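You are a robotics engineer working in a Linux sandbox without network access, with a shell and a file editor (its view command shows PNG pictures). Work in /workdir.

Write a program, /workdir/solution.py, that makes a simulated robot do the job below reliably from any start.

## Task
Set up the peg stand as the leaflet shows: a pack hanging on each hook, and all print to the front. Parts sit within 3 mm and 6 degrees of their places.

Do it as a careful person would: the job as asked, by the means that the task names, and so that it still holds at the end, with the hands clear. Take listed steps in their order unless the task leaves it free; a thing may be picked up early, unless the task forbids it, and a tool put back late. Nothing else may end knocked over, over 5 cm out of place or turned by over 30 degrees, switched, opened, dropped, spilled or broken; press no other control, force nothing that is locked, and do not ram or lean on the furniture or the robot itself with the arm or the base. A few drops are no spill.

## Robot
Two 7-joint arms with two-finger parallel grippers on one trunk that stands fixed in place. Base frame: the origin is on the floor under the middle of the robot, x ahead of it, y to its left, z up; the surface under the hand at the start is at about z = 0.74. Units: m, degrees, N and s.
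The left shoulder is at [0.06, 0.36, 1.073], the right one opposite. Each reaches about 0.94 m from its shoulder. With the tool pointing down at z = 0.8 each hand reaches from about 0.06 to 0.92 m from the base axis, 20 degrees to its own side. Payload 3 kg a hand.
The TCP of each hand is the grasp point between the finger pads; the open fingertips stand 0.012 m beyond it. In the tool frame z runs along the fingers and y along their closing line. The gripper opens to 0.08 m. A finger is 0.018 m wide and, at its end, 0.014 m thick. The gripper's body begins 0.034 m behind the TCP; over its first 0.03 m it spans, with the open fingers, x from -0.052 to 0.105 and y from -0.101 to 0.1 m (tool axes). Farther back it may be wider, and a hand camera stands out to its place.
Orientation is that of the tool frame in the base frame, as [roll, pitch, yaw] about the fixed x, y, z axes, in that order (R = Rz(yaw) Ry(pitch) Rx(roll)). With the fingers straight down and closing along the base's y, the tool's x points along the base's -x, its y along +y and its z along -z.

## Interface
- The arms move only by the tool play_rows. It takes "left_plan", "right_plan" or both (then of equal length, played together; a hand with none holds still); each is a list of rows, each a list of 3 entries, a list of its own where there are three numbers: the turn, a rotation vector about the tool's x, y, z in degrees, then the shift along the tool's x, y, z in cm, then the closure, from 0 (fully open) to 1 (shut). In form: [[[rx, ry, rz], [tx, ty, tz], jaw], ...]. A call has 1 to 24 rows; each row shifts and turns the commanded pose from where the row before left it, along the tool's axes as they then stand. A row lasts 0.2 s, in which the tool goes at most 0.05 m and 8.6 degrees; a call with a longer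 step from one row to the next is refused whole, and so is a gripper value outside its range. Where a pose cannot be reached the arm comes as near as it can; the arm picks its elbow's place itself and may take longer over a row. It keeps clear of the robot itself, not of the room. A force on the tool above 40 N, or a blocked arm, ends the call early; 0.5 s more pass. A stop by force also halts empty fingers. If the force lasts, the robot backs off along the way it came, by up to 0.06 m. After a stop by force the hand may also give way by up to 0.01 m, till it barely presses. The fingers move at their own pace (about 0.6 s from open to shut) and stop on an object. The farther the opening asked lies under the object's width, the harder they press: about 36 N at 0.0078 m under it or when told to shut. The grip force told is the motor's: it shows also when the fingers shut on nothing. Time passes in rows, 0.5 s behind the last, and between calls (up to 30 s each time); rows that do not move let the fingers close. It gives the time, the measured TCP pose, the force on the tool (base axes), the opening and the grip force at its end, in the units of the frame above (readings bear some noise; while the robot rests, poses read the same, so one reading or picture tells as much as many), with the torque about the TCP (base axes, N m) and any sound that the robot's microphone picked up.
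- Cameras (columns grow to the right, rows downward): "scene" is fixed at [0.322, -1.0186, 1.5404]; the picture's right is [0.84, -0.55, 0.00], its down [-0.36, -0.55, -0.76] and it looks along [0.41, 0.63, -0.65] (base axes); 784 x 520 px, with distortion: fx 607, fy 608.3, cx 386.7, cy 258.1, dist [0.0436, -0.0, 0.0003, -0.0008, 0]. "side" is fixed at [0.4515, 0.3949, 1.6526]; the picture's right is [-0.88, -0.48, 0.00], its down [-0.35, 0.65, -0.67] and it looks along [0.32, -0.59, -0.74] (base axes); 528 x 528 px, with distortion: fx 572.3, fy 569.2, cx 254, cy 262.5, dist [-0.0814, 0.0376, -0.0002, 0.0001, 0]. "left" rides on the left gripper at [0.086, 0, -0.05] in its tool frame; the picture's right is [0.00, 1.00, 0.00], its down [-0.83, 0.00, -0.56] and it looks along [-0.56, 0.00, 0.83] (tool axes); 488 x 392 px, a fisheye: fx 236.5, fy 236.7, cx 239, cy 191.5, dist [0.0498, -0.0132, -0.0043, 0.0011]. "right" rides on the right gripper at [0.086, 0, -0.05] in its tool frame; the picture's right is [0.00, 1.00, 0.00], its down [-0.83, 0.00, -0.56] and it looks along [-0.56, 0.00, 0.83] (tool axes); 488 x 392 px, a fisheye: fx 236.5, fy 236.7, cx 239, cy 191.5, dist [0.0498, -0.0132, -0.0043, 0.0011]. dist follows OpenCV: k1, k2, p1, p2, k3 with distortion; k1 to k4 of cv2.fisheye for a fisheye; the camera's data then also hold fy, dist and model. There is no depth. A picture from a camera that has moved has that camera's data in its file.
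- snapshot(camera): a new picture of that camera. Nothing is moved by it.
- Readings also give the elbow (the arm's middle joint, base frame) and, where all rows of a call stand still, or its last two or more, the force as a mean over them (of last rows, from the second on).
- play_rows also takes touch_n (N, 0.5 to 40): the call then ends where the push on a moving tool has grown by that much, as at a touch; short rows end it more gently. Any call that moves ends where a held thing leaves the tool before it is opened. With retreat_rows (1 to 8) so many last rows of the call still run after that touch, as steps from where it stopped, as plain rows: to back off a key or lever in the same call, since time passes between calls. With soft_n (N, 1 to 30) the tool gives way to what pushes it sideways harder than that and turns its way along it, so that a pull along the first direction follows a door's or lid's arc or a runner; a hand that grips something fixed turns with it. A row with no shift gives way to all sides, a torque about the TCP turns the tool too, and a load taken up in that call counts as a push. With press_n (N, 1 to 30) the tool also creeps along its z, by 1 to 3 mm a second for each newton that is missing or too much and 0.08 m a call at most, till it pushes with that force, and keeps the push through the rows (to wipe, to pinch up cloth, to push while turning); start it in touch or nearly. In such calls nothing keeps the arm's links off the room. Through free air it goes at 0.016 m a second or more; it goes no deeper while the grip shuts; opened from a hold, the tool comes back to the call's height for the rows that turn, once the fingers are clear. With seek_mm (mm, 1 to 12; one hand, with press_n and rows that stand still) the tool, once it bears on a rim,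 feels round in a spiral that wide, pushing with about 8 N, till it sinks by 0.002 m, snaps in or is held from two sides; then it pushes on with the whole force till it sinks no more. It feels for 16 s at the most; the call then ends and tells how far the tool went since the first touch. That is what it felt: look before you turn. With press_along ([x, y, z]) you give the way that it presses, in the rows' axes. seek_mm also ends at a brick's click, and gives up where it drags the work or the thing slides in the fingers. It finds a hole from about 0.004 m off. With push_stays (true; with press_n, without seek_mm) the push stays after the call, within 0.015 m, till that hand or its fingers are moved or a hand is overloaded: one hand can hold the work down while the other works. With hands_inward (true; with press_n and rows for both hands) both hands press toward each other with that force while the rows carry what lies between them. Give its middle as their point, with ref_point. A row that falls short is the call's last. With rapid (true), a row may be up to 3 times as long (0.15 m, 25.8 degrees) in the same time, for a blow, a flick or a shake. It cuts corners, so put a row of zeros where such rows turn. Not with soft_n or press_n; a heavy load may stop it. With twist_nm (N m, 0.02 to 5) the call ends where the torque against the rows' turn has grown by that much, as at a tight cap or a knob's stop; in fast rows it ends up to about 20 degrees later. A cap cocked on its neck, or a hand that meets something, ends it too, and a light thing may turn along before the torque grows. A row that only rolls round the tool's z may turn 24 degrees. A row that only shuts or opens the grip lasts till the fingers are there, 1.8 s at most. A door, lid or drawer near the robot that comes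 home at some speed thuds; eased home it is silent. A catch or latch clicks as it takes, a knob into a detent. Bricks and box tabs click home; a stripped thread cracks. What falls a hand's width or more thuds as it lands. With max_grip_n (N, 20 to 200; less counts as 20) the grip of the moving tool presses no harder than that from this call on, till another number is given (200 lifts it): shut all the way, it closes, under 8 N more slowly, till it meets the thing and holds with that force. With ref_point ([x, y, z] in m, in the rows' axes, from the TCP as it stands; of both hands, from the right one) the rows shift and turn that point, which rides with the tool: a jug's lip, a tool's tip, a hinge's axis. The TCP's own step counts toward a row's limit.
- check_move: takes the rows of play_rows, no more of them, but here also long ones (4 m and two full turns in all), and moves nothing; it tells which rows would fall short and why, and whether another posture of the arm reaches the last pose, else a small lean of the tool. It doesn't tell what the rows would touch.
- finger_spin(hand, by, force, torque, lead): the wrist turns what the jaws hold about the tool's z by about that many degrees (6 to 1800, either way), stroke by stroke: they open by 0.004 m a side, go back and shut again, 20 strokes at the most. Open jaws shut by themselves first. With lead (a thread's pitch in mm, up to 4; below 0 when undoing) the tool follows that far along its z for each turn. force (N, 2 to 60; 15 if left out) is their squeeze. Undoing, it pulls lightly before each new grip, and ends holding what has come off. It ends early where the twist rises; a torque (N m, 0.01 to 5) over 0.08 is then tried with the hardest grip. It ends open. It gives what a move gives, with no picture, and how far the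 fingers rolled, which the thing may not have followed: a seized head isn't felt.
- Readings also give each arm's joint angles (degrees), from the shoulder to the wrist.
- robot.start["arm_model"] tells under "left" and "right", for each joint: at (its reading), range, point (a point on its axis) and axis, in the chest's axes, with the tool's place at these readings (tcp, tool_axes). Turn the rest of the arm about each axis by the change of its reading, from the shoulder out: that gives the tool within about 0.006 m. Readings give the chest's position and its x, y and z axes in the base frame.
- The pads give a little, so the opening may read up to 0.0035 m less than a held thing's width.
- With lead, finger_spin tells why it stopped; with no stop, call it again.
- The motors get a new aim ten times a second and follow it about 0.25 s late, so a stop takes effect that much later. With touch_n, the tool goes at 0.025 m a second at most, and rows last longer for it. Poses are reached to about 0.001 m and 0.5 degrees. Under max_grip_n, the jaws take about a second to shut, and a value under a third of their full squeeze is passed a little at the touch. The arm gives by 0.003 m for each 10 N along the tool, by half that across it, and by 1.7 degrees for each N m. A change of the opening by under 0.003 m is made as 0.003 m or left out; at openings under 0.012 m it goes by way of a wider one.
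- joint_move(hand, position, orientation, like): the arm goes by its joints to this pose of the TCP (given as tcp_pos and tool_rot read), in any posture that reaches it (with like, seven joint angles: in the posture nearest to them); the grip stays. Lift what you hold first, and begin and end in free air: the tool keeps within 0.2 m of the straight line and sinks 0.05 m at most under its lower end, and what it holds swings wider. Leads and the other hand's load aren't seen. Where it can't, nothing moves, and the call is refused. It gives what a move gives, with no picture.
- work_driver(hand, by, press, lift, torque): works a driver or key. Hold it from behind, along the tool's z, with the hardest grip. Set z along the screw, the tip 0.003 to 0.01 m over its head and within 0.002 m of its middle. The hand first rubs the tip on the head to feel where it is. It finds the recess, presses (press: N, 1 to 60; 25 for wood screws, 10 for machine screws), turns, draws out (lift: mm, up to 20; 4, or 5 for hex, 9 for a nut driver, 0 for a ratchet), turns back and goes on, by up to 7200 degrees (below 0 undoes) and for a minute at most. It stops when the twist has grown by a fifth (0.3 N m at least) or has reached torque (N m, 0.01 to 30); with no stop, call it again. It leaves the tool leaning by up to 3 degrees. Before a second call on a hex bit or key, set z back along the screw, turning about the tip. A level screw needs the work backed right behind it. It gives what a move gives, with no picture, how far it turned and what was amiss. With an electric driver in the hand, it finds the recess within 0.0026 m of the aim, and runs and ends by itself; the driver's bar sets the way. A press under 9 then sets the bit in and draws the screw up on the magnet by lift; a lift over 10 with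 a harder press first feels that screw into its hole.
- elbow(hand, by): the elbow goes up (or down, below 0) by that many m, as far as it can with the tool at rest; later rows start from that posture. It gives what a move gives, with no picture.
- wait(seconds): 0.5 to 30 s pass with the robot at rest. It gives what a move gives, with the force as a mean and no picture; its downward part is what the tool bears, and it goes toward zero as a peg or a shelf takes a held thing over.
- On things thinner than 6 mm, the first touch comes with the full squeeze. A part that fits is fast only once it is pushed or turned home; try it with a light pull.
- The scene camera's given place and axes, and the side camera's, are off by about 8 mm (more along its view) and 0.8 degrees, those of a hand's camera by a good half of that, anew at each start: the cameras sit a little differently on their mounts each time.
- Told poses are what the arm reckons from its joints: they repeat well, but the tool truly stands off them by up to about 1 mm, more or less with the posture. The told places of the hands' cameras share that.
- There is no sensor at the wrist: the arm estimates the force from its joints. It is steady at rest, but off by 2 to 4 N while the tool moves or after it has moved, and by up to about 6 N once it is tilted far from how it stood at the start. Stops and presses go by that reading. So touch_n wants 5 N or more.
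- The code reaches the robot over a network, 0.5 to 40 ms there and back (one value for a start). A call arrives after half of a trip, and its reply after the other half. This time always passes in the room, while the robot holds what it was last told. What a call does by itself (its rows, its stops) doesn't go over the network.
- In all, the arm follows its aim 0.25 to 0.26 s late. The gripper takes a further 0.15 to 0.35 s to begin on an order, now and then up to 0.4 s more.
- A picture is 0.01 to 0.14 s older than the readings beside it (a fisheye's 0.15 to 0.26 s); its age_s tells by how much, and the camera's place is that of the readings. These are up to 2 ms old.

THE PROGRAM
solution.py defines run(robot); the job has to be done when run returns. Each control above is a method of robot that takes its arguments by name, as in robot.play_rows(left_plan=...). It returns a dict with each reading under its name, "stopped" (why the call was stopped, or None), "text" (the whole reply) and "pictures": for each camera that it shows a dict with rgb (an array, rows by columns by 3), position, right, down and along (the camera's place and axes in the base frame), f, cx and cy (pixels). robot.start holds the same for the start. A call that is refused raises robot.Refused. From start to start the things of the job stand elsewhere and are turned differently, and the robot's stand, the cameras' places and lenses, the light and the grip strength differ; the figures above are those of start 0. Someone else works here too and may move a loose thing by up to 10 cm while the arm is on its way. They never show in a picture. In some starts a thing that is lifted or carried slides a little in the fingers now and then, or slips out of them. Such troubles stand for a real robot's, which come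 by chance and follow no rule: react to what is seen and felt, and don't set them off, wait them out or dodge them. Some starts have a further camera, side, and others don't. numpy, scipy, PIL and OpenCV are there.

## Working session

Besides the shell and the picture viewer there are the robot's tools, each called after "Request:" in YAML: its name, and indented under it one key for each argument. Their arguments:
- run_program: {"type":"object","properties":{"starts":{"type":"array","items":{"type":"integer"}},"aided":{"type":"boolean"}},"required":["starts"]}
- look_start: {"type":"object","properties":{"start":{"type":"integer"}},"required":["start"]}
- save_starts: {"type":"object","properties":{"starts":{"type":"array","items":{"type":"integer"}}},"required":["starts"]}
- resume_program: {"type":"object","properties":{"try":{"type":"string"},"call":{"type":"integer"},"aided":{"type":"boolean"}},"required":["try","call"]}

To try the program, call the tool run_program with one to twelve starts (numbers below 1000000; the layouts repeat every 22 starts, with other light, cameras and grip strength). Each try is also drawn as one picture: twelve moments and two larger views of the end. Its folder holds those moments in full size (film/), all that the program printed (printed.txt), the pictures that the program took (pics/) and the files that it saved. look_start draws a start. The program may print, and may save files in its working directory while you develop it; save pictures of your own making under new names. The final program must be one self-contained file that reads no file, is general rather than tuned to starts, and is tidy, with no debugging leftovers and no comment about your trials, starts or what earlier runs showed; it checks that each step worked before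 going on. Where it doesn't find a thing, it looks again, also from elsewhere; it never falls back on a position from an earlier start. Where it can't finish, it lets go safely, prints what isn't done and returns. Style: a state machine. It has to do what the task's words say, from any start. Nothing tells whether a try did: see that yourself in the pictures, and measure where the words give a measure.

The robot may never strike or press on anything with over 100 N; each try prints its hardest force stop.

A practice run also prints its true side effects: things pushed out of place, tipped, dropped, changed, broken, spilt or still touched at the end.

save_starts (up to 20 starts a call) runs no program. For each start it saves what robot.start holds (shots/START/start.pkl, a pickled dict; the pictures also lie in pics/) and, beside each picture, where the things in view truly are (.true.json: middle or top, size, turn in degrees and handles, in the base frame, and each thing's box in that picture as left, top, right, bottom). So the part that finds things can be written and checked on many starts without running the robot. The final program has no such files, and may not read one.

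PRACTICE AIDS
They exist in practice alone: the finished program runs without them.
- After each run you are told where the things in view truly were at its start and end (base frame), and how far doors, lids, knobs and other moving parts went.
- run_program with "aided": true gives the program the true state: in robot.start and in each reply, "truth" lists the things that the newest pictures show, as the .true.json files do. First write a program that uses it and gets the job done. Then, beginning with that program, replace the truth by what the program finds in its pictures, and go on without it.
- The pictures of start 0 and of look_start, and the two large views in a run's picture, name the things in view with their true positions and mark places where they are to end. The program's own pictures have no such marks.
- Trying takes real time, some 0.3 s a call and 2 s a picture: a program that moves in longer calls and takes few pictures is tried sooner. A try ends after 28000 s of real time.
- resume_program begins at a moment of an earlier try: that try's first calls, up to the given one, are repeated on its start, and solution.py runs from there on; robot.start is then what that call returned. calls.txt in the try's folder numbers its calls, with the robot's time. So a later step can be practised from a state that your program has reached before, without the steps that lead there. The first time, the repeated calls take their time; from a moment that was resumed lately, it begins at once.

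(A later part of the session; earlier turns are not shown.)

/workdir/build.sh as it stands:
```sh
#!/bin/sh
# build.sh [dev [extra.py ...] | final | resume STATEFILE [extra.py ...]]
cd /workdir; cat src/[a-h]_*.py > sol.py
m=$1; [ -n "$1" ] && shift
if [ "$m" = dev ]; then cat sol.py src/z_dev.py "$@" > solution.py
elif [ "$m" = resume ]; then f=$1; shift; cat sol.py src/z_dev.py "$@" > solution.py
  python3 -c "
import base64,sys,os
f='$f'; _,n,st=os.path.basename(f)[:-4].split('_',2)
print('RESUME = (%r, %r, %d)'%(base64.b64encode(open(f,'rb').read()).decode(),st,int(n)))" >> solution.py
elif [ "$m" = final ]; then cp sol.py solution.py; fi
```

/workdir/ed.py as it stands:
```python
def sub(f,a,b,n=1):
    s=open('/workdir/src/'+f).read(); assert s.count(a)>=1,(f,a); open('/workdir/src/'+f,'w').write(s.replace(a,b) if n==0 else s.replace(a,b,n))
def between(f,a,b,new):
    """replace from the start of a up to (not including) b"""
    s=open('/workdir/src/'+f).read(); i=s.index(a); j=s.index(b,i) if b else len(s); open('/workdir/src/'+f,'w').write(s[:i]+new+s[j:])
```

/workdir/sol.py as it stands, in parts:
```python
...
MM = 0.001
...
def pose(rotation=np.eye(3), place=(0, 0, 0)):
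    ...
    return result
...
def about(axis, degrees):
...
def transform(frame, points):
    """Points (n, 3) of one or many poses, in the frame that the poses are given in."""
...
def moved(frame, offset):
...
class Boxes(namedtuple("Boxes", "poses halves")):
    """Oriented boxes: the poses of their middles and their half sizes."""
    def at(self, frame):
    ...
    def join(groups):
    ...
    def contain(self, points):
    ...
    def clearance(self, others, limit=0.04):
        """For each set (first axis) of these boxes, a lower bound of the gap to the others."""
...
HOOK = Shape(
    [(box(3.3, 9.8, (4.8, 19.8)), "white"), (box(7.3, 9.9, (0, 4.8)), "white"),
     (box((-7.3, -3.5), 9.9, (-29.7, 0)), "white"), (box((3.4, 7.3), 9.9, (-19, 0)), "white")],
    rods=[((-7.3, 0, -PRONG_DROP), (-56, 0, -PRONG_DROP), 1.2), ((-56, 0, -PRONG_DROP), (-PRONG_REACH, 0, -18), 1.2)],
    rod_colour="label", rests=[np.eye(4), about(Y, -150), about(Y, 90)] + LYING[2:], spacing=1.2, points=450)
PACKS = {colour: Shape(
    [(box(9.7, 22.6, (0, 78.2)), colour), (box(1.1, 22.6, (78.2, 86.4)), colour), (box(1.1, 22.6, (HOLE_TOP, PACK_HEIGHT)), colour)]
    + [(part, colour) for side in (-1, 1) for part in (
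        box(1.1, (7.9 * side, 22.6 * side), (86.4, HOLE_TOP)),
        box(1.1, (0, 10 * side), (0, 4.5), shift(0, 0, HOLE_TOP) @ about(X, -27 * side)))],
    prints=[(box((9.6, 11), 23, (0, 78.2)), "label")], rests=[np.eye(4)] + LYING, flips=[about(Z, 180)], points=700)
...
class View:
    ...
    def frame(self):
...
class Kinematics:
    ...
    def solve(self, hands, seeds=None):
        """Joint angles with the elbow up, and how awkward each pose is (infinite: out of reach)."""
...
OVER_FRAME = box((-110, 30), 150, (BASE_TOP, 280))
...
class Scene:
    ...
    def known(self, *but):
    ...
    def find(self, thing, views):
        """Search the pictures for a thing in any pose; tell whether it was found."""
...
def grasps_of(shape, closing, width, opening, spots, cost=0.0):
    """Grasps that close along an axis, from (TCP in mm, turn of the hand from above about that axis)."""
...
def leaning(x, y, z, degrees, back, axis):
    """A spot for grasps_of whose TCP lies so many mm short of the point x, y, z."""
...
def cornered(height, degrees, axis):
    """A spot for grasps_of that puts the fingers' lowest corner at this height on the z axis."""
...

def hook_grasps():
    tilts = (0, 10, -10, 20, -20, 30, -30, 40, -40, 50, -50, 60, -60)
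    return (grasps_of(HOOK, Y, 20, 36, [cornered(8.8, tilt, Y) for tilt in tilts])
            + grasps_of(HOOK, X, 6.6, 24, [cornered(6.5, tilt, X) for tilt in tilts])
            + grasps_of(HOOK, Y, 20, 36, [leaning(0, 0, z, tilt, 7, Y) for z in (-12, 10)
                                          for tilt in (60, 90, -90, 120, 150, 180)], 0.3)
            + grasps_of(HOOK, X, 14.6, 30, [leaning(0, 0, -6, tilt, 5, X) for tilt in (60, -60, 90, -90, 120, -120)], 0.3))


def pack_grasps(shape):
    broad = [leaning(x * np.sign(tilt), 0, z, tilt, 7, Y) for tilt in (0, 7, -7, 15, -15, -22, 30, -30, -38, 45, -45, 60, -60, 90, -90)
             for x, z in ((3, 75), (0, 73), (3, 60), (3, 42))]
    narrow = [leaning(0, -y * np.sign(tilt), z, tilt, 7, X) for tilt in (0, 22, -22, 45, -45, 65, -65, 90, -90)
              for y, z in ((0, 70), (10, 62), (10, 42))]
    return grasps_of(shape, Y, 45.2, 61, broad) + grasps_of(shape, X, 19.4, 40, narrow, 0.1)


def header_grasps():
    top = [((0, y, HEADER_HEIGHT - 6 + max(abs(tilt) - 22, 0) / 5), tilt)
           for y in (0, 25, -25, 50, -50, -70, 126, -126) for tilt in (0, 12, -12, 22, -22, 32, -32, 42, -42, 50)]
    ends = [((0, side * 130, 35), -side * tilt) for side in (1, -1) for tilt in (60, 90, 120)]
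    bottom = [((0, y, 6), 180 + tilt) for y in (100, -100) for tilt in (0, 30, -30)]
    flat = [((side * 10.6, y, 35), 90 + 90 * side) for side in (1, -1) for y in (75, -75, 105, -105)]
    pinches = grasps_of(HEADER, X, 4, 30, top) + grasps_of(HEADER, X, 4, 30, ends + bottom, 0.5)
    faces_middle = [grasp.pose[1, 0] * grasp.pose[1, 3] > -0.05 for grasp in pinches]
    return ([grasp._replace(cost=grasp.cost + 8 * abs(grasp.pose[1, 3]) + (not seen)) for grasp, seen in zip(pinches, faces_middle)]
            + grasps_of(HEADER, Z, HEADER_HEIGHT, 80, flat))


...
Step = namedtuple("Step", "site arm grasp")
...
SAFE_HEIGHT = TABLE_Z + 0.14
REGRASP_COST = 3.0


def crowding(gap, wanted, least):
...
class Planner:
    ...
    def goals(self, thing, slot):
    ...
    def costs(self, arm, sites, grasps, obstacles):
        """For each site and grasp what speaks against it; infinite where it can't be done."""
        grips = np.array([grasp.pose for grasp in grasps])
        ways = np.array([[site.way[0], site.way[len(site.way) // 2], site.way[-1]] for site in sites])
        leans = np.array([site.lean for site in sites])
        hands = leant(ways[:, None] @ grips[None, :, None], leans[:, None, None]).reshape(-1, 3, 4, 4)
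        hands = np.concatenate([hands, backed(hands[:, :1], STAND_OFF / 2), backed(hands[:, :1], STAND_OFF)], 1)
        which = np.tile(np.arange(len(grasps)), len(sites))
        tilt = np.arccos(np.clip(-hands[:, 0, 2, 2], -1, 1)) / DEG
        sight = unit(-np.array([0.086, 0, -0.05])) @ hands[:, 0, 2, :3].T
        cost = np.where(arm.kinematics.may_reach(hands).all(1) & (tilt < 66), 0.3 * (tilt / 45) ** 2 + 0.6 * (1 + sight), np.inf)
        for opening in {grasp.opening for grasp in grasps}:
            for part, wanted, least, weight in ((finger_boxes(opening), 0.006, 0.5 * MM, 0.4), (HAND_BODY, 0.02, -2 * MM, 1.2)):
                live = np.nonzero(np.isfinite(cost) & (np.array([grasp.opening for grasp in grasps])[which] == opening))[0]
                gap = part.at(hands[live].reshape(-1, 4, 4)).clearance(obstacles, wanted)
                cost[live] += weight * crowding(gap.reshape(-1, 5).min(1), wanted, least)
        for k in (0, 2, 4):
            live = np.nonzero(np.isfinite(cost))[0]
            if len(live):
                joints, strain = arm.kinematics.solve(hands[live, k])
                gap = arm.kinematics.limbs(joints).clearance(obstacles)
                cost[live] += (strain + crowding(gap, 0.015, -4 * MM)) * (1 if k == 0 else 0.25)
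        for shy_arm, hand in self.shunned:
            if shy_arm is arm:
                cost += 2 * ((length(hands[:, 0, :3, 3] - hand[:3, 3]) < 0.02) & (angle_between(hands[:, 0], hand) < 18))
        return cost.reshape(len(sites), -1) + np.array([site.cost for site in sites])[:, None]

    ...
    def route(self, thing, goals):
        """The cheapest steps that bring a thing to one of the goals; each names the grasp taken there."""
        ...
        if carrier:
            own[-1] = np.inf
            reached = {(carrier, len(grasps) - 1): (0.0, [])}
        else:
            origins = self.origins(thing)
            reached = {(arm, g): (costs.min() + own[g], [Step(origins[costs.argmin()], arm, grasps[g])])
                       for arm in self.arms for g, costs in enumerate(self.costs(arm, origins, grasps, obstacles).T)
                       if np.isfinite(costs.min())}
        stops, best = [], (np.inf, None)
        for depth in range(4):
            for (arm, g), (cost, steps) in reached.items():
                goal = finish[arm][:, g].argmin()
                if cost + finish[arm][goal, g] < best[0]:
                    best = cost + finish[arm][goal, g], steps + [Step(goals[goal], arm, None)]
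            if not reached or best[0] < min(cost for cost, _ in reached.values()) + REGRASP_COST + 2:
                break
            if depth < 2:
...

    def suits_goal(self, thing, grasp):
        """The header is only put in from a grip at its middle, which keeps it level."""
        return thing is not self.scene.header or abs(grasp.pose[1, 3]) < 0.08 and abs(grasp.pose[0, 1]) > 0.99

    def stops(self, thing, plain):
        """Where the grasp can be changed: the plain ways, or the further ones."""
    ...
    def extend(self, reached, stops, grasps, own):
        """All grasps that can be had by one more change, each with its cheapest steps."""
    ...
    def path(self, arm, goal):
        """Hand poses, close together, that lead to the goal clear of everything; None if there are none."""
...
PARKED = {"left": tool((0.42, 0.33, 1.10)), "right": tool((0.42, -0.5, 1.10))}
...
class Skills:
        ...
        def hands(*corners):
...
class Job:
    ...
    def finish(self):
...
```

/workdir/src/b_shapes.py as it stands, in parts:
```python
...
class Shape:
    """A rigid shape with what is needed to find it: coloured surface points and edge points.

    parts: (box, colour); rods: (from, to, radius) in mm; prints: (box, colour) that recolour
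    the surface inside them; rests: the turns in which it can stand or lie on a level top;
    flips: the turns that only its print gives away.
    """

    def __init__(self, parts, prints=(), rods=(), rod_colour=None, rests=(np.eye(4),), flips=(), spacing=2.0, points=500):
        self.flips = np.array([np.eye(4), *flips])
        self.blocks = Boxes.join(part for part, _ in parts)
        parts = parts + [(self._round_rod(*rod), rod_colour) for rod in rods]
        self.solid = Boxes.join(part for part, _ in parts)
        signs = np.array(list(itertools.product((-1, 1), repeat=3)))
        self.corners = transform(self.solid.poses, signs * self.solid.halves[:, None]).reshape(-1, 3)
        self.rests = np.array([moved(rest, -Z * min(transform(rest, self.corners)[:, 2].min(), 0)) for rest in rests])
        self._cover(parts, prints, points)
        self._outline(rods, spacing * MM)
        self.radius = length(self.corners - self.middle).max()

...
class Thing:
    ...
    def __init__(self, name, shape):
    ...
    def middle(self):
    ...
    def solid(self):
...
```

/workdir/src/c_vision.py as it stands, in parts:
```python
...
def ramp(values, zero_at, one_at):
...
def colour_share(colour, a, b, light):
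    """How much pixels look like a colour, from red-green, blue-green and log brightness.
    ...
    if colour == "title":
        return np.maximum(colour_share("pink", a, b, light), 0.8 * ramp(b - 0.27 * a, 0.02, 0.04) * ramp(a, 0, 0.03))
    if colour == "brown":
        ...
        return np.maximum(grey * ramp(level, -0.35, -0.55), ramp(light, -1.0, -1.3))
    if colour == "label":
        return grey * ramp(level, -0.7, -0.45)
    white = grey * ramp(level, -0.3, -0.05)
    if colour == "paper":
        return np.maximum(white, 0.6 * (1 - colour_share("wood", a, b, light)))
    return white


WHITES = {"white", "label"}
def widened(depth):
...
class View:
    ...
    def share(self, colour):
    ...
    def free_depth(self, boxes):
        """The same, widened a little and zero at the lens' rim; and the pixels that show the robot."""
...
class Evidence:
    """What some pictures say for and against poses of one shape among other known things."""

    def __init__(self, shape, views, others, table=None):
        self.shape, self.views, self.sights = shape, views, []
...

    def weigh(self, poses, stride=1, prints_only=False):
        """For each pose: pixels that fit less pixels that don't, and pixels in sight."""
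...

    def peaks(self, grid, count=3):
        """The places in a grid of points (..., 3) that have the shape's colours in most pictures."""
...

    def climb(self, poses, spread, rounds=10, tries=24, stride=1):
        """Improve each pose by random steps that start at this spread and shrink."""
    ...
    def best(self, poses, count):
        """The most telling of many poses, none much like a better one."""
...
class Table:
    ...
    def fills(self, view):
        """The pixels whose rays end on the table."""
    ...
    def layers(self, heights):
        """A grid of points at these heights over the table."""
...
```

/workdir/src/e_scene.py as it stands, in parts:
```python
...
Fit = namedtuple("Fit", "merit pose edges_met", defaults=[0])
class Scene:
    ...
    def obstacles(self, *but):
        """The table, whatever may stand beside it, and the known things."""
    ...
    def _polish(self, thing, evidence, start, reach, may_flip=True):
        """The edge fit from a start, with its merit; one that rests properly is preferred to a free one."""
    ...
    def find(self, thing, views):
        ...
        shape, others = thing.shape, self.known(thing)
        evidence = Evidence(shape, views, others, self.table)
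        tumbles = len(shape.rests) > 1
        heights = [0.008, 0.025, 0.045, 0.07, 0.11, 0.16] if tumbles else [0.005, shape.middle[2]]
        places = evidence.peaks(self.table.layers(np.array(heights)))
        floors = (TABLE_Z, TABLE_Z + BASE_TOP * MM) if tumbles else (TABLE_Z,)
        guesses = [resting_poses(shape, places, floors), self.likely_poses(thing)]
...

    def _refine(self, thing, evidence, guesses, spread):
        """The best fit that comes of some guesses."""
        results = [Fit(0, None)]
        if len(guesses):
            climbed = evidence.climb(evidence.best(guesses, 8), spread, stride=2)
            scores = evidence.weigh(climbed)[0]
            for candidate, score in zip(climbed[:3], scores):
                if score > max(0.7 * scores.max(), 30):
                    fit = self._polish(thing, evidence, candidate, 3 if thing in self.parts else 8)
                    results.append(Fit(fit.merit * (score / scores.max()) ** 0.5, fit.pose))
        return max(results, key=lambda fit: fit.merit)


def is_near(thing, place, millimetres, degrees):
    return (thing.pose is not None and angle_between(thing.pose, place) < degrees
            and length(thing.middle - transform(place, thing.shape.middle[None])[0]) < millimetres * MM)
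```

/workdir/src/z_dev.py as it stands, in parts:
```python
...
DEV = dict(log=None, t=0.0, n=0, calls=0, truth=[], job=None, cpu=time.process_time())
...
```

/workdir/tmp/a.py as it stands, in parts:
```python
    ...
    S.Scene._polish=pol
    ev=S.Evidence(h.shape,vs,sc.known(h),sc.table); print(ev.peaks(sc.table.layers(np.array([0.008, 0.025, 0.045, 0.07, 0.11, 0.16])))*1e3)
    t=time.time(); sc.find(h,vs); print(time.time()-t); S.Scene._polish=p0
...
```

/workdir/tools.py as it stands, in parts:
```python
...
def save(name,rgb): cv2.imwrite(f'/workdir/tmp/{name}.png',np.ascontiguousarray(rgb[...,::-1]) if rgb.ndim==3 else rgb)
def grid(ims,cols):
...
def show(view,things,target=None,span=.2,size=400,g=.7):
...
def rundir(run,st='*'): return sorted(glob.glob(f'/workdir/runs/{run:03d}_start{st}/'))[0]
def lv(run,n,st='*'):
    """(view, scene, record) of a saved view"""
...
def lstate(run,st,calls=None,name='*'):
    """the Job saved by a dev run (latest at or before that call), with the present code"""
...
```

View /workdir/tmp/a.png

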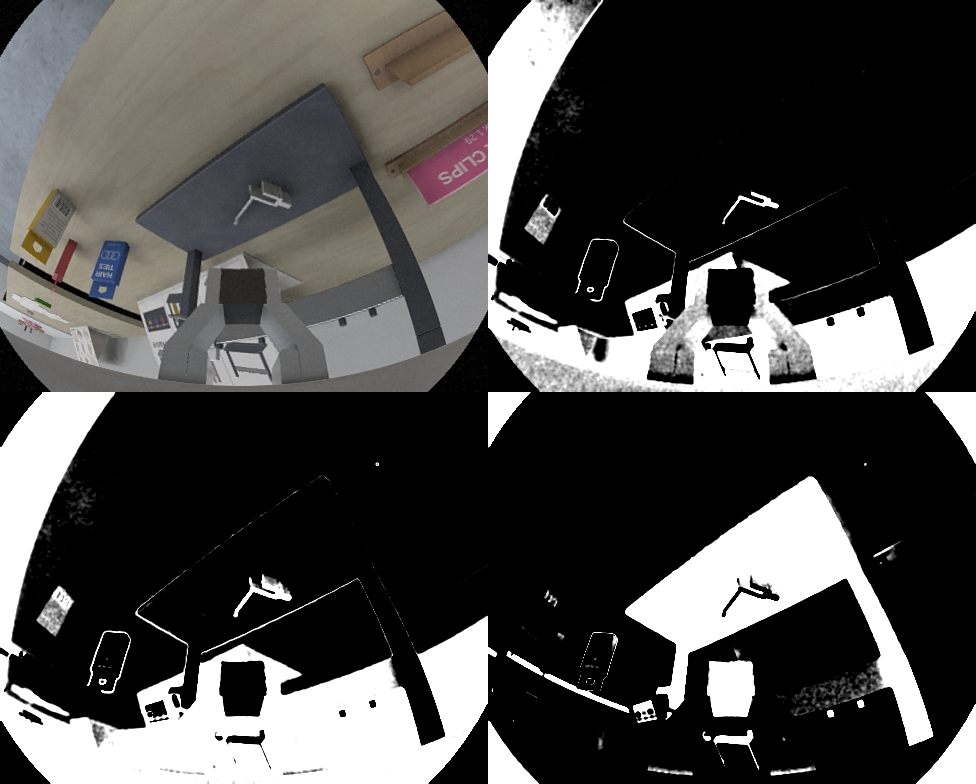

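```bash
cd /workdir && cat > tmp/e.py <<'EOF'
import sys; sys.path.insert(0,'/workdir')
from ed import *
sub('c_vision.py','''    if colour == "label":
        return grey * ramp(level, -0.7, -0.45)
    white = grey * ramp(level, -0.3, -0.05)
    if colour == "paper":
        return np.maximum(white, 0.6 * (1 - colour_share("wood", a, b, light)))
    return white
''','''    shaded, lit = grey * ramp(level, -0.7, -0.45), grey * ramp(level, -0.3, -0.05)
    if colour == "label":
        return shaded
    if colour == "paper":
        return np.maximum(lit, 0.6 * (1 - colour_share("wood", a, b, light)))
    return np.maximum(lit, 0.75 * shaded)
''')
sub('c_vision.py','def peaks(self, grid, count=3)','def peaks(self, grid, count=4)')
between('e_scene.py','    def _refine(self','\n\ndef is_near','''    def _refine(self, thing, evidence, guesses, spread):
        """The best fit that comes of some guesses and doesn't lie inside something else."""
        others, results = self.obstacles(thing), [Fit(0, None)]

        def apart(poses, overlap):
            return thing.shape.blocks.at(poses).clearance(others, 0) > -overlap * MM

        if thing in self.parts and len(guesses):
            guesses = guesses[apart(guesses, 9)]
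        if len(guesses):
            climbed = evidence.climb(evidence.best(guesses, 10), spread, stride=2)
            scores = evidence.weigh(climbed)[0]
            for candidate, score in zip(climbed[:4], scores):
                if score > max(0.6 * scores.max(), 70):
                    fit = self._polish(thing, evidence, candidate, 3 if thing in self.parts else 8)
                    if thing not in self.parts or apart(fit.pose, 4.5)[0]:
                        results.append(Fit(fit.merit * (score / scores.max()) ** 0.5, fit.pose))
        return max(results, key=lambda fit: fit.merit)
''')
EOF
python3 tmp/e.py; ./build.sh; python3 tmp/a.py; cat t_survey.py
```

```text
[[ 785. -190.  900.]
 [ 875.  360.  748.]
 [ 860.  310.  765.]
 [ 840.  250.  785.]]
0.49 0.2 (array([748.76]), array([2531.6])) [ 767.4  -195.89  895.83] [ 0.23 -0.03  0.97]
0.48 0.1 (array([1083.93]), array([2880.29])) [ 761.09 -190.01  906.43] [-0.   -0.03  1.  ]
0.67 0.2 (array([1271.]), array([2715.11])) [ 806.74 -202.46  930.44] [-0.78  0.61 -0.1 ]
0.48 0.1 (array([1161.31]), array([3002.73])) [ 763.95 -177.6   892.43] [ 0.31  0.88 -0.35]
0.7 0.28 (array([1175.1]), array([2811.43])) [ 800.01 -192.    924.59] [-0.8   0.57  0.18]
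0.49 0.12 (array([1197.91]), array([3179.62])) [ 804.08 -209.09  911.15] [-0.43  0.67  0.6 ]
1.4347338676452637
[[ 760. -225.  765.]
 [ 690. -130.  850.]
 [ 745. -375.  765.]
 [ 705. -295.  810.]]
0.47 0.32 (array([306.33]), array([1975.8])) [ 763.22 -166.18  903.04] [0.   0.03 1.  ]
0.95 0.54 (array([302.21]), array([1145.71])) [ 777.73 -244.19  761.88] [0. 1. 0.]
0.39 0.2 (array([46.22]), array([1332.57])) [ 760.62 -219.97  789.24] [-1.  0. -0.]
0.44 0.23 (array([78.93]), array([1318.51])) [ 761.33 -220.53  789.26] [-1.  0. -0.]
0.73 0.36 (array([407.08]), array([1061.17])) [ 738.48 -228.69  777.73] [-0.71  0.58 -0.39]
0.64 0.34 (array([394.12]), array([1263.76])) [ 760.33 -251.09  763.11] [ 0.07 -0.85  0.53]
0.72 0.43 (array([303.2]), array([1020.99])) [ 760.93 -198.73  767.53] [-0.37 -0.5  -0.78]
0.59 0.21 (array([406.1]), array([1046.92])) [ 776.46 -222.8   739.08] [0.75 0.57 0.33]
1.448005199432373
from tools import *
import sol as S, time, sys
def survey(n,show_=False):
    t0=time.time(); vs={}
    for side,V in (('r','v2 v0 v1 v3 v4'),('l','l0 l1 l2')):
        ss=[shot(8,v,n) for v in V.split()]; s=ss[0]; cam=S.Camera(s['pic'],S.pose(s['R'],s['p'])); vs[side]=[mkview(s,cam) for s in ss]
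    tt=true_things(all_truth(8,n,'v0 v1 v2 v3 v4 l0 l1 l2'.split()))
    sc=S.Scene(); sc.table=S.Table(vs['r']+vs['l'])
    ok=sc.find(sc.frame,vs['r'])
    sc.frame.pose=sc.settled(sc.frame)
    sc.measure({sc.frame:S.spread_of(10,.6,.2,5)},vs['r'],8,True)
    sc.measure({sc.frame:S.spread_of(.3,.3,.05,.1)},vs['l'],8,True)
    sc.update(vs['r']+vs['l'])
    def rep():
        o=[]
        for th in sc.things:
            c=[T for k,sh,T in tt if sh is th.shape]
            if th.pose is None: o.append(th.name+' NONE')
            elif c: T=min(c,key=lambda T:S.length(T[:3,3]-th.pose[:3,3])); o.append('%s %.1f/%.1f'%(th.name[:4],S.length(T[:3,3]-th.pose[:3,3])*1e3,S.angle_between(T,th.pose)))
        return ' '.join(o)
    print(n,rep(),round(time.time()-t0,1))
    if 0:
      for k in 'rl':
        sc.measure({t:(S.spread_of(3,.5,.2,3) if k=='r' else S.spread_of(.5,.3,.1,.3)) for t in sc.known(sc.leaflet,sc.holder,sc.rack,*sc.hooks)},vs[k],3,True)
      print(n,rep(),round(time.time()-t0,1))
    return sc,vs
if __name__=='__main__':
    for n in map(int,sys.argv[1:]): survey(n)
```

```bash
cd /workdir && cat > tmp/e.py <<'EOF'
import sys; sys.path.insert(0,'/workdir')
from ed import *
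between('c_vision.py','    def __init__(self, shape, views, others, table=None):','    def weigh(','''    def __init__(self, shape, views, others, table=None, doubt=0.2):
        """A pixel that has the right colour, but may have it from something else, counts only by doubt."""
        self.shape, self.views, self.sights = shape, views, []
        solids = Boxes.join(other.solid for other in others)
        shiny = Boxes.join(other.shape.shiny.at(other.pose) for other in others)
        for view in views:
            depth, doubtful = view.free_depth(solids)
            doubtful |= widened(view.depth(shiny))
            if table is not None:
                doubtful |= ~table.fills(view) & (depth > 5)
            maps = []
            for colour in shape.palette:
                kin = {colour, "paper"} | (WHITES if colour in WHITES else set())
                alike = Boxes.join(other.solid for other in others if kin & set(other.shape.palette))
                taken = widened(view.depth(alike))
                value = 2 * view.share(colour) - 1
                unsure = taken | (doubtful if colour in WHITES | {"dark", "paper"} else False)
                maps.append(np.where(unsure & (value > 0), doubt * value, value))
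            self.sights.append((view, np.array(maps), depth))

''')
sub('b_shapes.py','''        parts = parts + [(self._round''','''        self.shiny = Boxes.join(part for part, colour in parts if not colour)
        parts = parts + [(self._round''')
sub('b_shapes.py','parts: (box, colour); rods','parts: (box, colour or None if it varies); rods')
sub('e_scene.py','evidence = Evidence(shape, views, others, self.table)','evidence = Evidence(shape, views, others, self.table, doubt=0.05)')
EOF
python3 tmp/e.py; ./build.sh; python3 tmp/a.py; python3 t_survey.py 22 23 24 25 26 27 28 29 30 31 32
```

```text
[[ 780. -215.  900.]
 [ 875.  360.  748.]
 [ 860.  310.  765.]
 [ 840.  250.  785.]]
0.37 0.27 (array([114.14]), array([1155.86])) [ 790.14 -221.27  769.57] [-0.14 -0.02  0.99]
0.89 0.48 (array([969.36]), array([2360.46])) [ 801.96 -221.98  936.62] [-0.86 -0.48  0.16]
0.74 0.31 (array([1009.39]), array([2282.65])) [ 791.16 -227.87  922.87] [-0.73 -0.35 -0.59]
0.79 0.39 (array([995.59]), array([2451.75])) [ 775.73 -206.57  889.96] [ 0.85 -0.49  0.21]
0.57 0.18 (array([856.18]), array([2152.47])) [ 791.54 -199.78  917.89] [-0.89  0.43 -0.13]
1.5611941814422607
[[ 760. -225.  765.]
 [ 690. -130.  850.]
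 [ 745. -375.  765.]
 [ 705. -295.  810.]]
1.05 0.6 (array([335.]), array([1120.14])) [ 776.13 -245.42  761.88] [-0.  1. -0.]
0.76 0.33 (array([306.13]), array([677.64])) [ 754.73 -201.98  742.87] [ 0.57  0.03 -0.82]
0.39 0.2 (array([45.9]), array([1332.57])) [ 760.62 -219.97  789.24] [-1.  0. -0.]
0.53 0.28 (array([303.99]), array([1192.89])) [ 743.05 -231.85  780.35] [-0.65  0.74 -0.17]
0.59 0.33 (array([331.97]), array([1234.14])) [ 760.19 -194.95  771.81] [-0.34 -0.66 -0.67]
0.79 0.44 (array([331.45]), array([899.86])) [ 780.96 -216.72  756.86] [0.24 0.81 0.54]
0.58 0.26 (array([279.04]), array([831.57])) [ 766.98 -233.31  787.09] [-0.94 -0.04 -0.34]
1.4339947700500488
22 fram 0.7/0.0 leaf 0.8/0.4 head 1.5/0.3 red  0.8/0.3 blue 0.8/0.3 yell 1.9/0.4 hook 0.8/0.9 hook 0.6/1.7 hook 0.8/0.2 22.5
23 fram 1.1/0.1 head 1.8/0.3 red  0.6/0.5 blue 1.0/0.1 yell 0.7/0.4 hook 1.4/0.5 hook 1.6/0.3 hook 1.6/1.2 22.1
24 fram 0.7/0.1 leaf 1.2/0.5 head 1.2/0.3 red  0.9/0.7 blue 1.7/0.5 yell 0.5/0.3 hook 0.3/0.3 hook 0.5/1.3 hook 0.2/0.5 21.5
25 fram 0.8/0.1 leaf 1.4/0.4 head 1.4/0.2 red  1.2/0.6 blue 0.9/0.1 yell 1.4/0.3 hook 0.7/0.9 hook 0.6/0.6 hook 0.7/0.3 22.1
26 fram 0.6/0.0 leaf 1.4/0.4 head 1.1/0.1 red  0.8/0.2 blue 0.6/0.9 yell 0.7/0.6 hook 0.5/1.0 hook 0.3/1.0 hook 0.3/0.4 23.0
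27 fram 1.1/0.0 leaf 2.3/0.3 head 1.2/0.2 red  1.4/0.3 blue 0.7/0.7 yell 1.3/0.8 hook 1.1/1.2 hook 1.1/1.4 hook 1.1/0.8 22.4
28 fram 0.7/0.1 leaf 1.4/0.3 head 1.4/0.4 red  0.2/0.4 blue 0.6/0.2 yell 0.9/0.2 hook 1.0/0.9 hook 1.3/0.5 hook 1.3/0.4 21.9
29 fram 0.6/0.1 leaf 1.9/0.5 head 0.6/0.2 red  0.7/0.3 blue 1.0/0.2 yell 0.6/0.5 hook 0.3/0.8 hook 0.7/0.5 hook 0.6/1.0 21.1
30 fram 0.6/0.1 head 1.6/0.2 red  0.6/0.4 blue 0.6/0.3 yell 0.5/0.5 hook 0.9/0.3 hook 1.1/0.3 hook 0.8/1.1 21.9
31 fram 1.1/0.1 leaf 2.0/0.5 head 1.6/0.2 red  0.7/0.3 blue 1.4/0.1 yell 1.1/0.3 hook 0.6/1.0 hook 0.4/0.9 hook 0.6/0.5 22.3
32 fram 0.7/0.1 leaf 2.1/0.2 head 1.7/0.4 red  0.9/0.6 blue 0.9/0.7 yell 0.7/0.5 hook 1.3/1.1 hook 1.3/0.8 hook 1.3/0.6 21.5
```

```bash
cd /workdir && cat > tmp/b.py <<'EOF'
import sys; sys.path.insert(0,'/workdir')
from tools import *
import sol as S, time
L=[lv(16,n,'3') for n in (22,23,24)]; vs=[l[0] for l in L]; sc=L[-1][1]
h=[k for k in sc.hooks if k.pose is None][0]
print([(t.name,None if t.pose is None else t.pose[:3,3].round(3)) for t in sc.things])
ev=S.Evidence(h.shape,vs,sc.known(h),sc.table,0.05); sc.find(h,vs)
ims=[show(v,[h,sc.frame])[:,44:444] for v in vs]+[((m[-1]*127+127)*(d>0)).astype(np.uint8)[:,44:444] for v,m,d in ev.sights]
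save('a',grid(ims,3))
EOF
python3 tmp/b.py
```

```text
[('frame', array([ 0.8 , -0.25,  0.74])), ('leaflet', array([ 0.88, -0.55,  0.74])), ('holder', array([0.85, 0.08, 0.74])), ('rack', array([0.71, 0.05, 0.74])), ('header', array([0.85, 0.08, 0.74])), ('red pack', array([ 0.65, -0.61,  0.74])), ('blue pack', array([ 0.71, -0.51,  0.74])), ('yellow pack', array([ 0.59, -0.47,  0.74])), ('hook', array([ 0.8 , -0.33,  0.91])), ('hook', None), ('hook', array([0.71, 0.12, 0.79]))]
```

View /workdir/tmp/a.png

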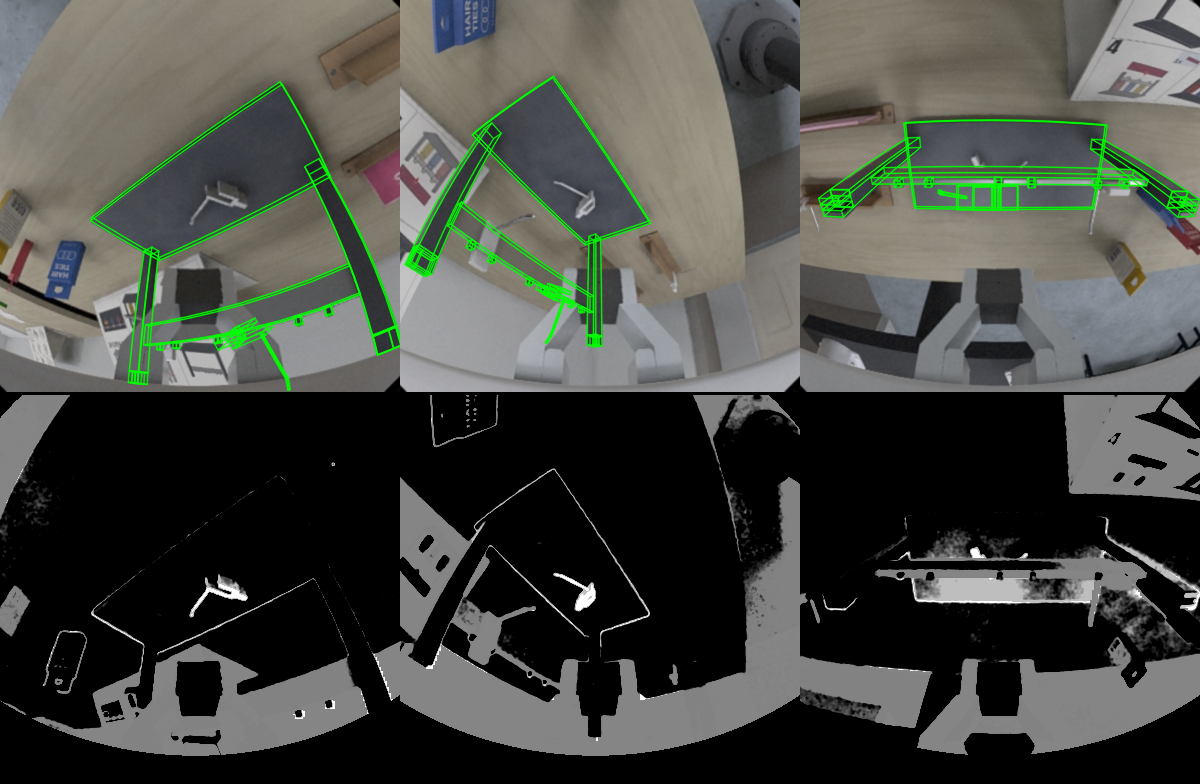

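```bash
cd /workdir && cat > tmp/e.py <<'EOF'
import sys; sys.path.insert(0,'/workdir')
from ed import *
sub('e_scene.py','''        heights = [0.008, 0.025, 0.045, 0.07, 0.11, 0.16] if tumbles else [0.005, shape.middle[2]]
        places = evidence.peaks(self.table.layers(np.array(heights)))
''','''        bands = [([0.008, 0.025, 0.045], 4), ([0.07, 0.11, 0.16], 1)] if tumbles else [([0.005, shape.middle[2]], 3)]
        places = np.concatenate([evidence.peaks(self.table.layers(np.array(heights)), count) for heights, count in bands])
''')
sub('c_vision.py','def peaks(self, grid, count=4)','def peaks(self, grid, count)')
sub('e_scene.py','''        """The best fit that comes of some guesses and doesn't lie inside something else."""
        others, results = self.obstacles(thing), [Fit(0, None)]

        def apart(poses, overlap):
            return thing.shape.blocks.at(poses).clearance(others, 0) > -overlap * MM

        if thing in self.parts and len(guesses):
            guesses = guesses[apart(guesses, 9)]
''','''        """The best fit that comes of some guesses and neither floats nor lies inside something else."""
        others, results = self.obstacles(thing), [Fit(0, None)]

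        def gaps(poses):
            return abs(thing.shape.solid.at(poses).clearance(others))

        if thing in self.parts and len(guesses):
            guesses = guesses[gaps(guesses) < 12 * MM]
''')
sub('e_scene.py','apart(fit.pose, 4.5)[0]','gaps(fit.pose)[0] < 4.5 * MM')
EOF
python3 tmp/e.py; ./build.sh; sed -i 's/0.16\])))\*1e3/0.16])),4)*1e3/' tmp/a.py; python3 tmp/a.py
```

```text
[[ 780. -215.  900.]
 [ 875.  360.  748.]
 [ 860.  310.  765.]
 [ 840.  250.  785.]]
1.45 0.87 (array([597.69]), array([1504.44])) [ 772.63 -239.39  763.22] [-0.  1. -0.]
0.63 0.35 (array([465.15]), array([1672.29])) [ 764.49 -217.61  796.19] [-0.98  0.21 -0.03]
0.54 0.3 (array([368.46]), array([1520.52])) [ 776.25 -197.31  743.19] [ 0.68  0.04 -0.74]
0.9120337963104248
[[ 760. -225.  765.]
 [ 690. -130.  850.]
 [ 745. -375.  765.]
 [ 705. -295.  810.]]
1.05 0.61 (array([331.93]), array([1126.33])) [ 776.02 -245.52  761.89] [-0.  1. -0.]
0.48 0.27 (array([176.27]), array([829.07])) [ 766.76 -240.02  785.55] [-0.93 -0.24 -0.28]
0.39 0.2 (array([45.9]), array([1332.57])) [ 760.62 -219.97  789.24] [-1.  0. -0.]
0.65 0.26 (array([257.42]), array([1048.12])) [ 765.28 -227.49  789.28] [-1. -0.  0.]
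0.53 0.28 (array([303.99]), array([1192.89])) [ 743.05 -231.85  780.35] [-0.65  0.74 -0.17]
0.66 0.35 (array([358.17]), array([1123.16])) [ 739.6  -223.28  779.31] [-0.75  0.58 -0.33]
0.91 0.58 (array([346.86]), array([1001.01])) [ 747.55 -241.14  753.35] [ 0.36 -0.82  0.45]
0.68 0.31 (array([288.93]), array([750.19])) [ 767.58 -233.04  788.84] [-0.91 -0.04 -0.42]
1.812459945678711
```

```bash
cd /workdir && cat > tmp/e.py <<'EOF'
import sys; sys.path.insert(0,'/workdir')
from ed import *
between('f_planner.py','def hook_grasps():','def header_grasps','''def hook_grasps():
    tilts = (0, 10, -10, 20, -20, 30, -30, 40, -40, 50, -50, 60, -60)
    all_round = np.arange(-180, 180, 22.5)
    by_tab = [cornered(6.5, tilt, X) for tilt in tilts]
    by_half_tab = [(place + np.sign(tilt) * aside * -Y, tilt) for place, tilt in by_tab if abs(tilt) > 25 for aside in (4, 8)]
    return (grasps_of(HOOK, Y, 20, 34, [cornered(8.8, tilt, Y) for tilt in tilts])
            + grasps_of(HOOK, X, 6.6, 22, by_tab + by_half_tab)
            + grasps_of(HOOK, Y, 20, 32, [leaning(0, 0, z, tilt, back, Y) for z, back in ((-10, 7), (-10, 12), (10, 9))
                                          for tilt in all_round if abs(tilt) > 30], 0.3)
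            + grasps_of(HOOK, X, 14.6, 26, [leaning(0, 0, -6, tilt, back, X) for back in (7, 14)
                                            for tilt in all_round if 30 < abs(tilt) < 160], 0.3)
            + grasps_of(HOOK, Z, 49.5, 61, [leaning(-2.5, 0, -5, tilt, back, Z) for back in (7, 13)
                                            for tilt in all_round if abs(tilt) < 140], 0.8))


def pack_grasps(shape):
    broad = [leaning(x * np.sign(tilt), 0, z, tilt, 7, Y) for tilt in (0, 7, -7, 15, -15, -22, 30, -30, -38, 45, -45, 60, -60, 75, -75)
             for x, z in ((3, 75), (0, 73), (3, 60), (3, 42))]
    broad += [leaning(x * np.sign(tilt), 0, z, tilt, 7, Y) for tilt in (90, -90, 112, -112, 135, -135, 155, -155)
              for x, z in ((3, 65), (3, 42), (8, 42), (3, 16))]
    narrow = [leaning(0, -y * np.sign(tilt), z, tilt, 7, X) for tilt in (0, 22, -22, 45, -45, 65, -65, 90, -90, 115, -115, 140, -140)
              for y, z in ((0, 70), (10, 62), (10, 42), (10, 18)) if z > 20 or abs(tilt) > 80]
    return grasps_of(shape, Y, 45.2, 61, broad) + grasps_of(shape, X, 19.4, 36, narrow, 0.1)


''')
between('f_planner.py','        stops, best = [], (np.inf, None)','    def suits_goal','''        stops, best, fresh = [], (np.inf, None), reached
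        for depth in range(5):
            for (arm, g), (cost, steps) in fresh.items():
                goal = finish[arm][:, g].argmin()
                if cost + finish[arm][goal, g] < best[0]:
                    best = cost + finish[arm][goal, g], steps + [Step(goals[goal], arm, None)]
            least = min((cost for cost, _ in (reached if depth < 2 else fresh).values()), default=np.inf)
            if best[0] <= least + (1 + (depth == 1)) * REGRASP_COST + 2:
                break
            if depth < 2:
                sites = self.stops(thing, plain=depth == 0)
                if sites:
                    costs = {arm: self.costs(arm, sites, grasps, obstacles) for arm in self.arms}
                    stops += [(site, {arm: costs[arm][s] for arm in self.arms}) for s, site in enumerate(sites)]
            fresh = {state: way for state, way in self.extend(reached, stops, grasps, own).items()
                     if way[0] < reached.get(state, (np.inf,))[0]}
            reached = reached | fresh
        return best[1]

''')
sub('f_planner.py','(tilt < 66), 0.3 * (tilt / 45) ** 2 + 0.6 * (1 + sight), np.inf)','(tilt < STEEPEST), 0.3 * (tilt / 45) ** 2 + ramp(tilt, 60, STEEPEST)\n                        + 0.6 * (1 + sight), np.inf)')
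sub('f_planner.py','REGRASP_COST = 3.0\n','REGRASP_COST = 3.0\nSTEEPEST = 77\n')
EOF
python3 tmp/e.py; ./build.sh
cat > t_fall.py <<'EOF'
import sys; sys.path.insert(0,'/workdir')
from tools import *
import time
kind=sys.argv[1]; N=int(sys.argv[2]); seed=int(sys.argv[3]) if len(sys.argv)>3 else 0; verbose=len(sys.argv)>4
def cases(kind,N,seed):
    rng=np.random.default_rng(seed)
    for k in range(N):
        run,st=[(16,'1'),(16,'2'),(14,'10')][k%3]
        fs=sorted(glob.glob(rundir(run,st)+'state_*_plan.bin')); rng.shuffle(fs)
        for f in fs:
            S,job=lstate(run,st,int(f.split('state_')[1][:4]),'plan')
            if kind in job.task.thing.name and not job.task.thing.carrier: break
        S.DEV['log']=open('/dev/null','w')
        th=job.task.thing; sc=job.scene; goal=job.planner.goals(*job.task)[0].way[-1]; a=th.middle; b=S.transform(goal,th.shape.middle[None])[0]
        if kind=='header': a=np.array([.625,.1,0]) if rng.random()<.7 else a
        while True:
            p=a+(b-a)*min(rng.uniform(0,1.4),1)+rng.normal(size=3)*0.025
            rests=th.shape.rests; r=rests[rng.choice({'hook':[1,2,3,3,4,4],'pack':[1,1,2,2,3,4],'header':[0,1]}[kind])]
            T=S.about(S.Z,rng.uniform(0,360))@r; over=S.OVER_FRAME.at(sc.frame.pose).contain(np.r_[p[:2],.8][None])[0]
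            T=S.moved(T,np.r_[p[:2]-S.transform(T,th.shape.middle[None])[0,:2],.74+.012*over]); T[2,3]+=(sc.frame.pose[2,3]-.74)*over
            if th.shape.solid.at(S.moved(T,S.Z*.0015)).clearance(sc.obstacles(th))[0]>0: break
        th.pose=T
        for arm in job.skills.arms: arm.pose=S.PARKED[arm.side]; arm.joints=arm.kinematics.solve(arm.pose[None])[0][0]
        yield k,S,job,th,over
if __name__=='__main__':
  ok=0
  for k,S,job,th,over in cases(kind,N,seed):
    t=time.time(); r=job.planner.route(th,job.planner.goals(*job.task)); ok+=bool(r)
    d=None if r or not hasattr(job.planner,'drag') else job.planner.drag(th)
    if verbose or not r: print(k,(th.middle-job.scene.frame.pose[:3,3])[:2].__mul__(1e3).round(),'plate' if over else 'table','up',th.pose[2,:3].round(),'z->',th.pose[:2,2].round(1),'%.0fs'%(time.time()-t), '-'.join(s.site.kind[:4]+s.arm.side[0] for s in r) if r else 'DRAG %s'%(d and ((d.hands[-1]-d.hands[1])[:2,3]*1e3).round(),))
  print(kind,ok,'of',N)
EOF
python3 -c "
import sol as S
print(len(S.hook_grasps()),len(S.pack_grasps(S.PACKS['red'])),len(S.header_grasps()))"
(python3 t_fall.py hook 30 0 v > tmp/h.txt 2>&1 &  python3 t_fall.py pack 30 0 v > tmp/p.txt 2>&1; wait); cat tmp/h.txt tmp/p.txt
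```

```text
180 198 150
0 [-14.  23.] plate up [0. 1. 0.] z-> [-0.8  0.6] 0s DRAG None
1 [-17. 321.] table up [0. 1. 0.] z-> [-1.  -0.2] 13s origr-tablr-rackr-barr
2 [-72. 173.] table up [ 0. -1.  0.] z-> [ 0.9 -0.5] 0s DRAG None
3 [-17.  57.] plate up [0. 1. 0.] z-> [0.2 1. ] 0s DRAG None
4 [-15.  67.] plate up [ 0.  0. -1.] z-> [-0.5  0.1] 0s DRAG None
5 [-23.  36.] plate up [0. 1. 0.] z-> [0.4 0.9] 0s DRAG None
6 [-30.  92.] plate up [0. 1. 0.] z-> [-0.9 -0.4] 0s DRAG None
7 [-10. -79.] plate up [0. 1. 0.] z-> [ 0.7 -0.7] 0s DRAG None
8 [-5. 87.] plate up [-1.  0.  0.] z-> [ 1. -0.] 0s DRAG None
9 [-55. 223.] table up [ 0. -1.  0.] z-> [ 0.2 -1. ] 0s DRAG None
10 [-56. 134.] plate up [ 0. -1.  0.] z-> [0.2 1. ] 0s DRAG None
11 [ -5. -99.] plate up [ 0. -1.  0.] z-> [0.7 0.7] 0s DRAG None
12 [-27.  68.] plate up [0. 1. 0.] z-> [0.7 0.7] 0s DRAG None
13 [-21.   4.] plate up [0. 1. 0.] z-> [0.5 0.9] 0s DRAG None
14 [-74.  21.] plate up [0. 1. 0.] z-> [-0.5 -0.9] 13s origr-tablr-barr
15 [  15. -109.] plate up [0. 1. 0.] z-> [-0.5  0.9] 0s DRAG None
16 [-45. 208.] table up [-1.  0.  0.] z-> [0.7 0.7] 0s DRAG None
17 [  3. -38.] plate up [0. 1. 0.] z-> [-1.   0.2] 0s DRAG None
18 [ -11. -121.] plate up [ 0. -1.  0.] z-> [-0.9 -0.4] 29s origr-tablr-handl-handr-barr
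19 [-18. -19.] plate up [0. 1. 0.] z-> [0.4 0.9] 0s DRAG None
20 [-30. 101.] plate up [ 0. -1.  0.] z-> [0.5 0.9] 0s DRAG None
21 [-58. 191.] table up [-1.  0.  0.] z-> [ 1.  -0.1] 0s DRAG None
22 [-26.  72.] plate up [ 0. -1.  0.] z-> [ 0.5 -0.9] 0s DRAG None
23 [-56. 330.] table up [-1.  0.  0.] z-> [-0.9 -0.5] 0s DRAG None
24 [-23.  12.] plate up [-1.  0.  0.] z-> [0.7 0.7] 0s DRAG None
25 [-19.  94.] plate up [0. 1. 0.] z-> [-0.3  1. ] 0s DRAG None
26 [13. 51.] plate up [ 0. -1.  0.] z-> [ 0.8 -0.6] 0s DRAG None
27 [ -5. 285.] table up [0. 1. 0.] z-> [1.  0.1] 0s DRAG None
28 [16. -5.] plate up [-1.  0.  0.] z-> [-0.8  0.6] 0s DRAG None
29 [ 0. 77.] plate up [0. 1. 0.] z-> [ 1.  -0.2] 0s DRAG None
hook 3 of 30
devsol:2109: UserWarning: Gimbal lock detected. Setting third angle to zero since it is not possible to uniquely determine all angles.
0 [ -23. -301.] table up [-1.  0.  0.] z-> [-0.3  1. ] 3s origr-tablr-pronr
1 [-107.   -6.] plate up [0. 1. 0.] z-> [0.9 0.4] 5s DRAG None
2 [-65.  52.] plate up [-1.  0.  0.] z-> [-1.   0.3] 3s origr-tablr-pronr
3 [ -89. -122.] plate up [1. 0. 0.] z-> [-0.9  0.4] 3s origr-tablr-pronr
4 [-91.  57.] plate up [1. 0. 0.] z-> [-0.9  0.4] 3s origr-tablr-pronr
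5 [ -78. -100.] plate up [-1.  0.  0.] z-> [0.1 1. ] 4s origr-tablr-tablr-pronr
6 [  -5. -281.] table up [1. 0. 0.] z-> [1.  0.1] 4s origr-tablr-pronr
7 [-82.  26.] plate up [-1.  0.  0.] z-> [-0.9 -0.3] 3s origr-tablr-pronr
8 [-87.  35.] plate up [-1.  0.  0.] z-> [0.7 0.7] 4s DRAG None
9 [ -71. -108.] plate up [-1.  0.  0.] z-> [-0.6  0.8] 0s DRAG None
10 [-108. -102.] plate up [0. 1. 0.] z-> [ 0.5 -0.8] 5s origr-tablr-tablr-pronr
11 [-93.   4.] plate up [0. 1. 0.] z-> [ 0.5 -0.9] 0s DRAG None
12 [-105.  -37.] plate up [-1.  0.  0.] z-> [-0.9 -0.5] 0s DRAG None
13 [-177. -390.] table up [ 0. -1.  0.] z-> [0. 1.] 4s origr-tablr-tablr-pronr
14 [-215.   20.] table up [-1.  0.  0.] z-> [-0.3 -1. ] 3s origr-tablr-pronr
15 [-72.  15.] plate up [ 0. -1.  0.] z-> [1.  0.1] 4s origr-tablr-tablr-pronr
16 [-67. -93.] plate up [0. 1. 0.] z-> [-1.   0.2] 3s origr-tablr-pronr
17 [-156.   15.] table up [-1.  0.  0.] z-> [0.4 0.9] 4s DRAG None
18 [  -7. -252.] table up [1. 0. 0.] z-> [-0.2 -1. ] 3s origr-tablr-pronr
19 [-88.  49.] plate up [ 0. -1.  0.] z-> [-0.8  0.7] 3s origr-tablr-pronr
20 [-176. -168.] table up [ 0. -1.  0.] z-> [ 1. -0.] 3s origr-tablr-pronr
21 [-64. -79.] plate up [0. 1. 0.] z-> [-0.9  0.4] 0s DRAG None
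22 [-183. -365.] table up [-1.  0.  0.] z-> [ 1.  -0.1] 4s origr-tablr-tablr-pronr
23 [-103.   78.] plate up [0. 1. 0.] z-> [-0.5  0.9] 3s origr-tablr-pronr
24 [-75. -34.] plate up [0. 1. 0.] z-> [1.  0.1] 4s origr-tablr-tablr-pronr
25 [-74.  95.] plate up [-1.  0.  0.] z-> [-0.7 -0.8] 0s origr-pronr
26 [-153. -235.] table up [1. 0. 0.] z-> [ 0.2 -1. ] 2s origr-tablr-pronr
27 [-87.  22.] plate up [1. 0. 0.] z-> [ 0.9 -0.4] 0s DRAG None
28 [-143. -211.] table up [1. 0. 0.] z-> [-0.4 -0.9] 3s origr-tablr-pronr
29 [-71.  41.] plate up [0. 1. 0.] z-> [ 0.9 -0.3] 4s DRAG None
pack 21 of 30
```

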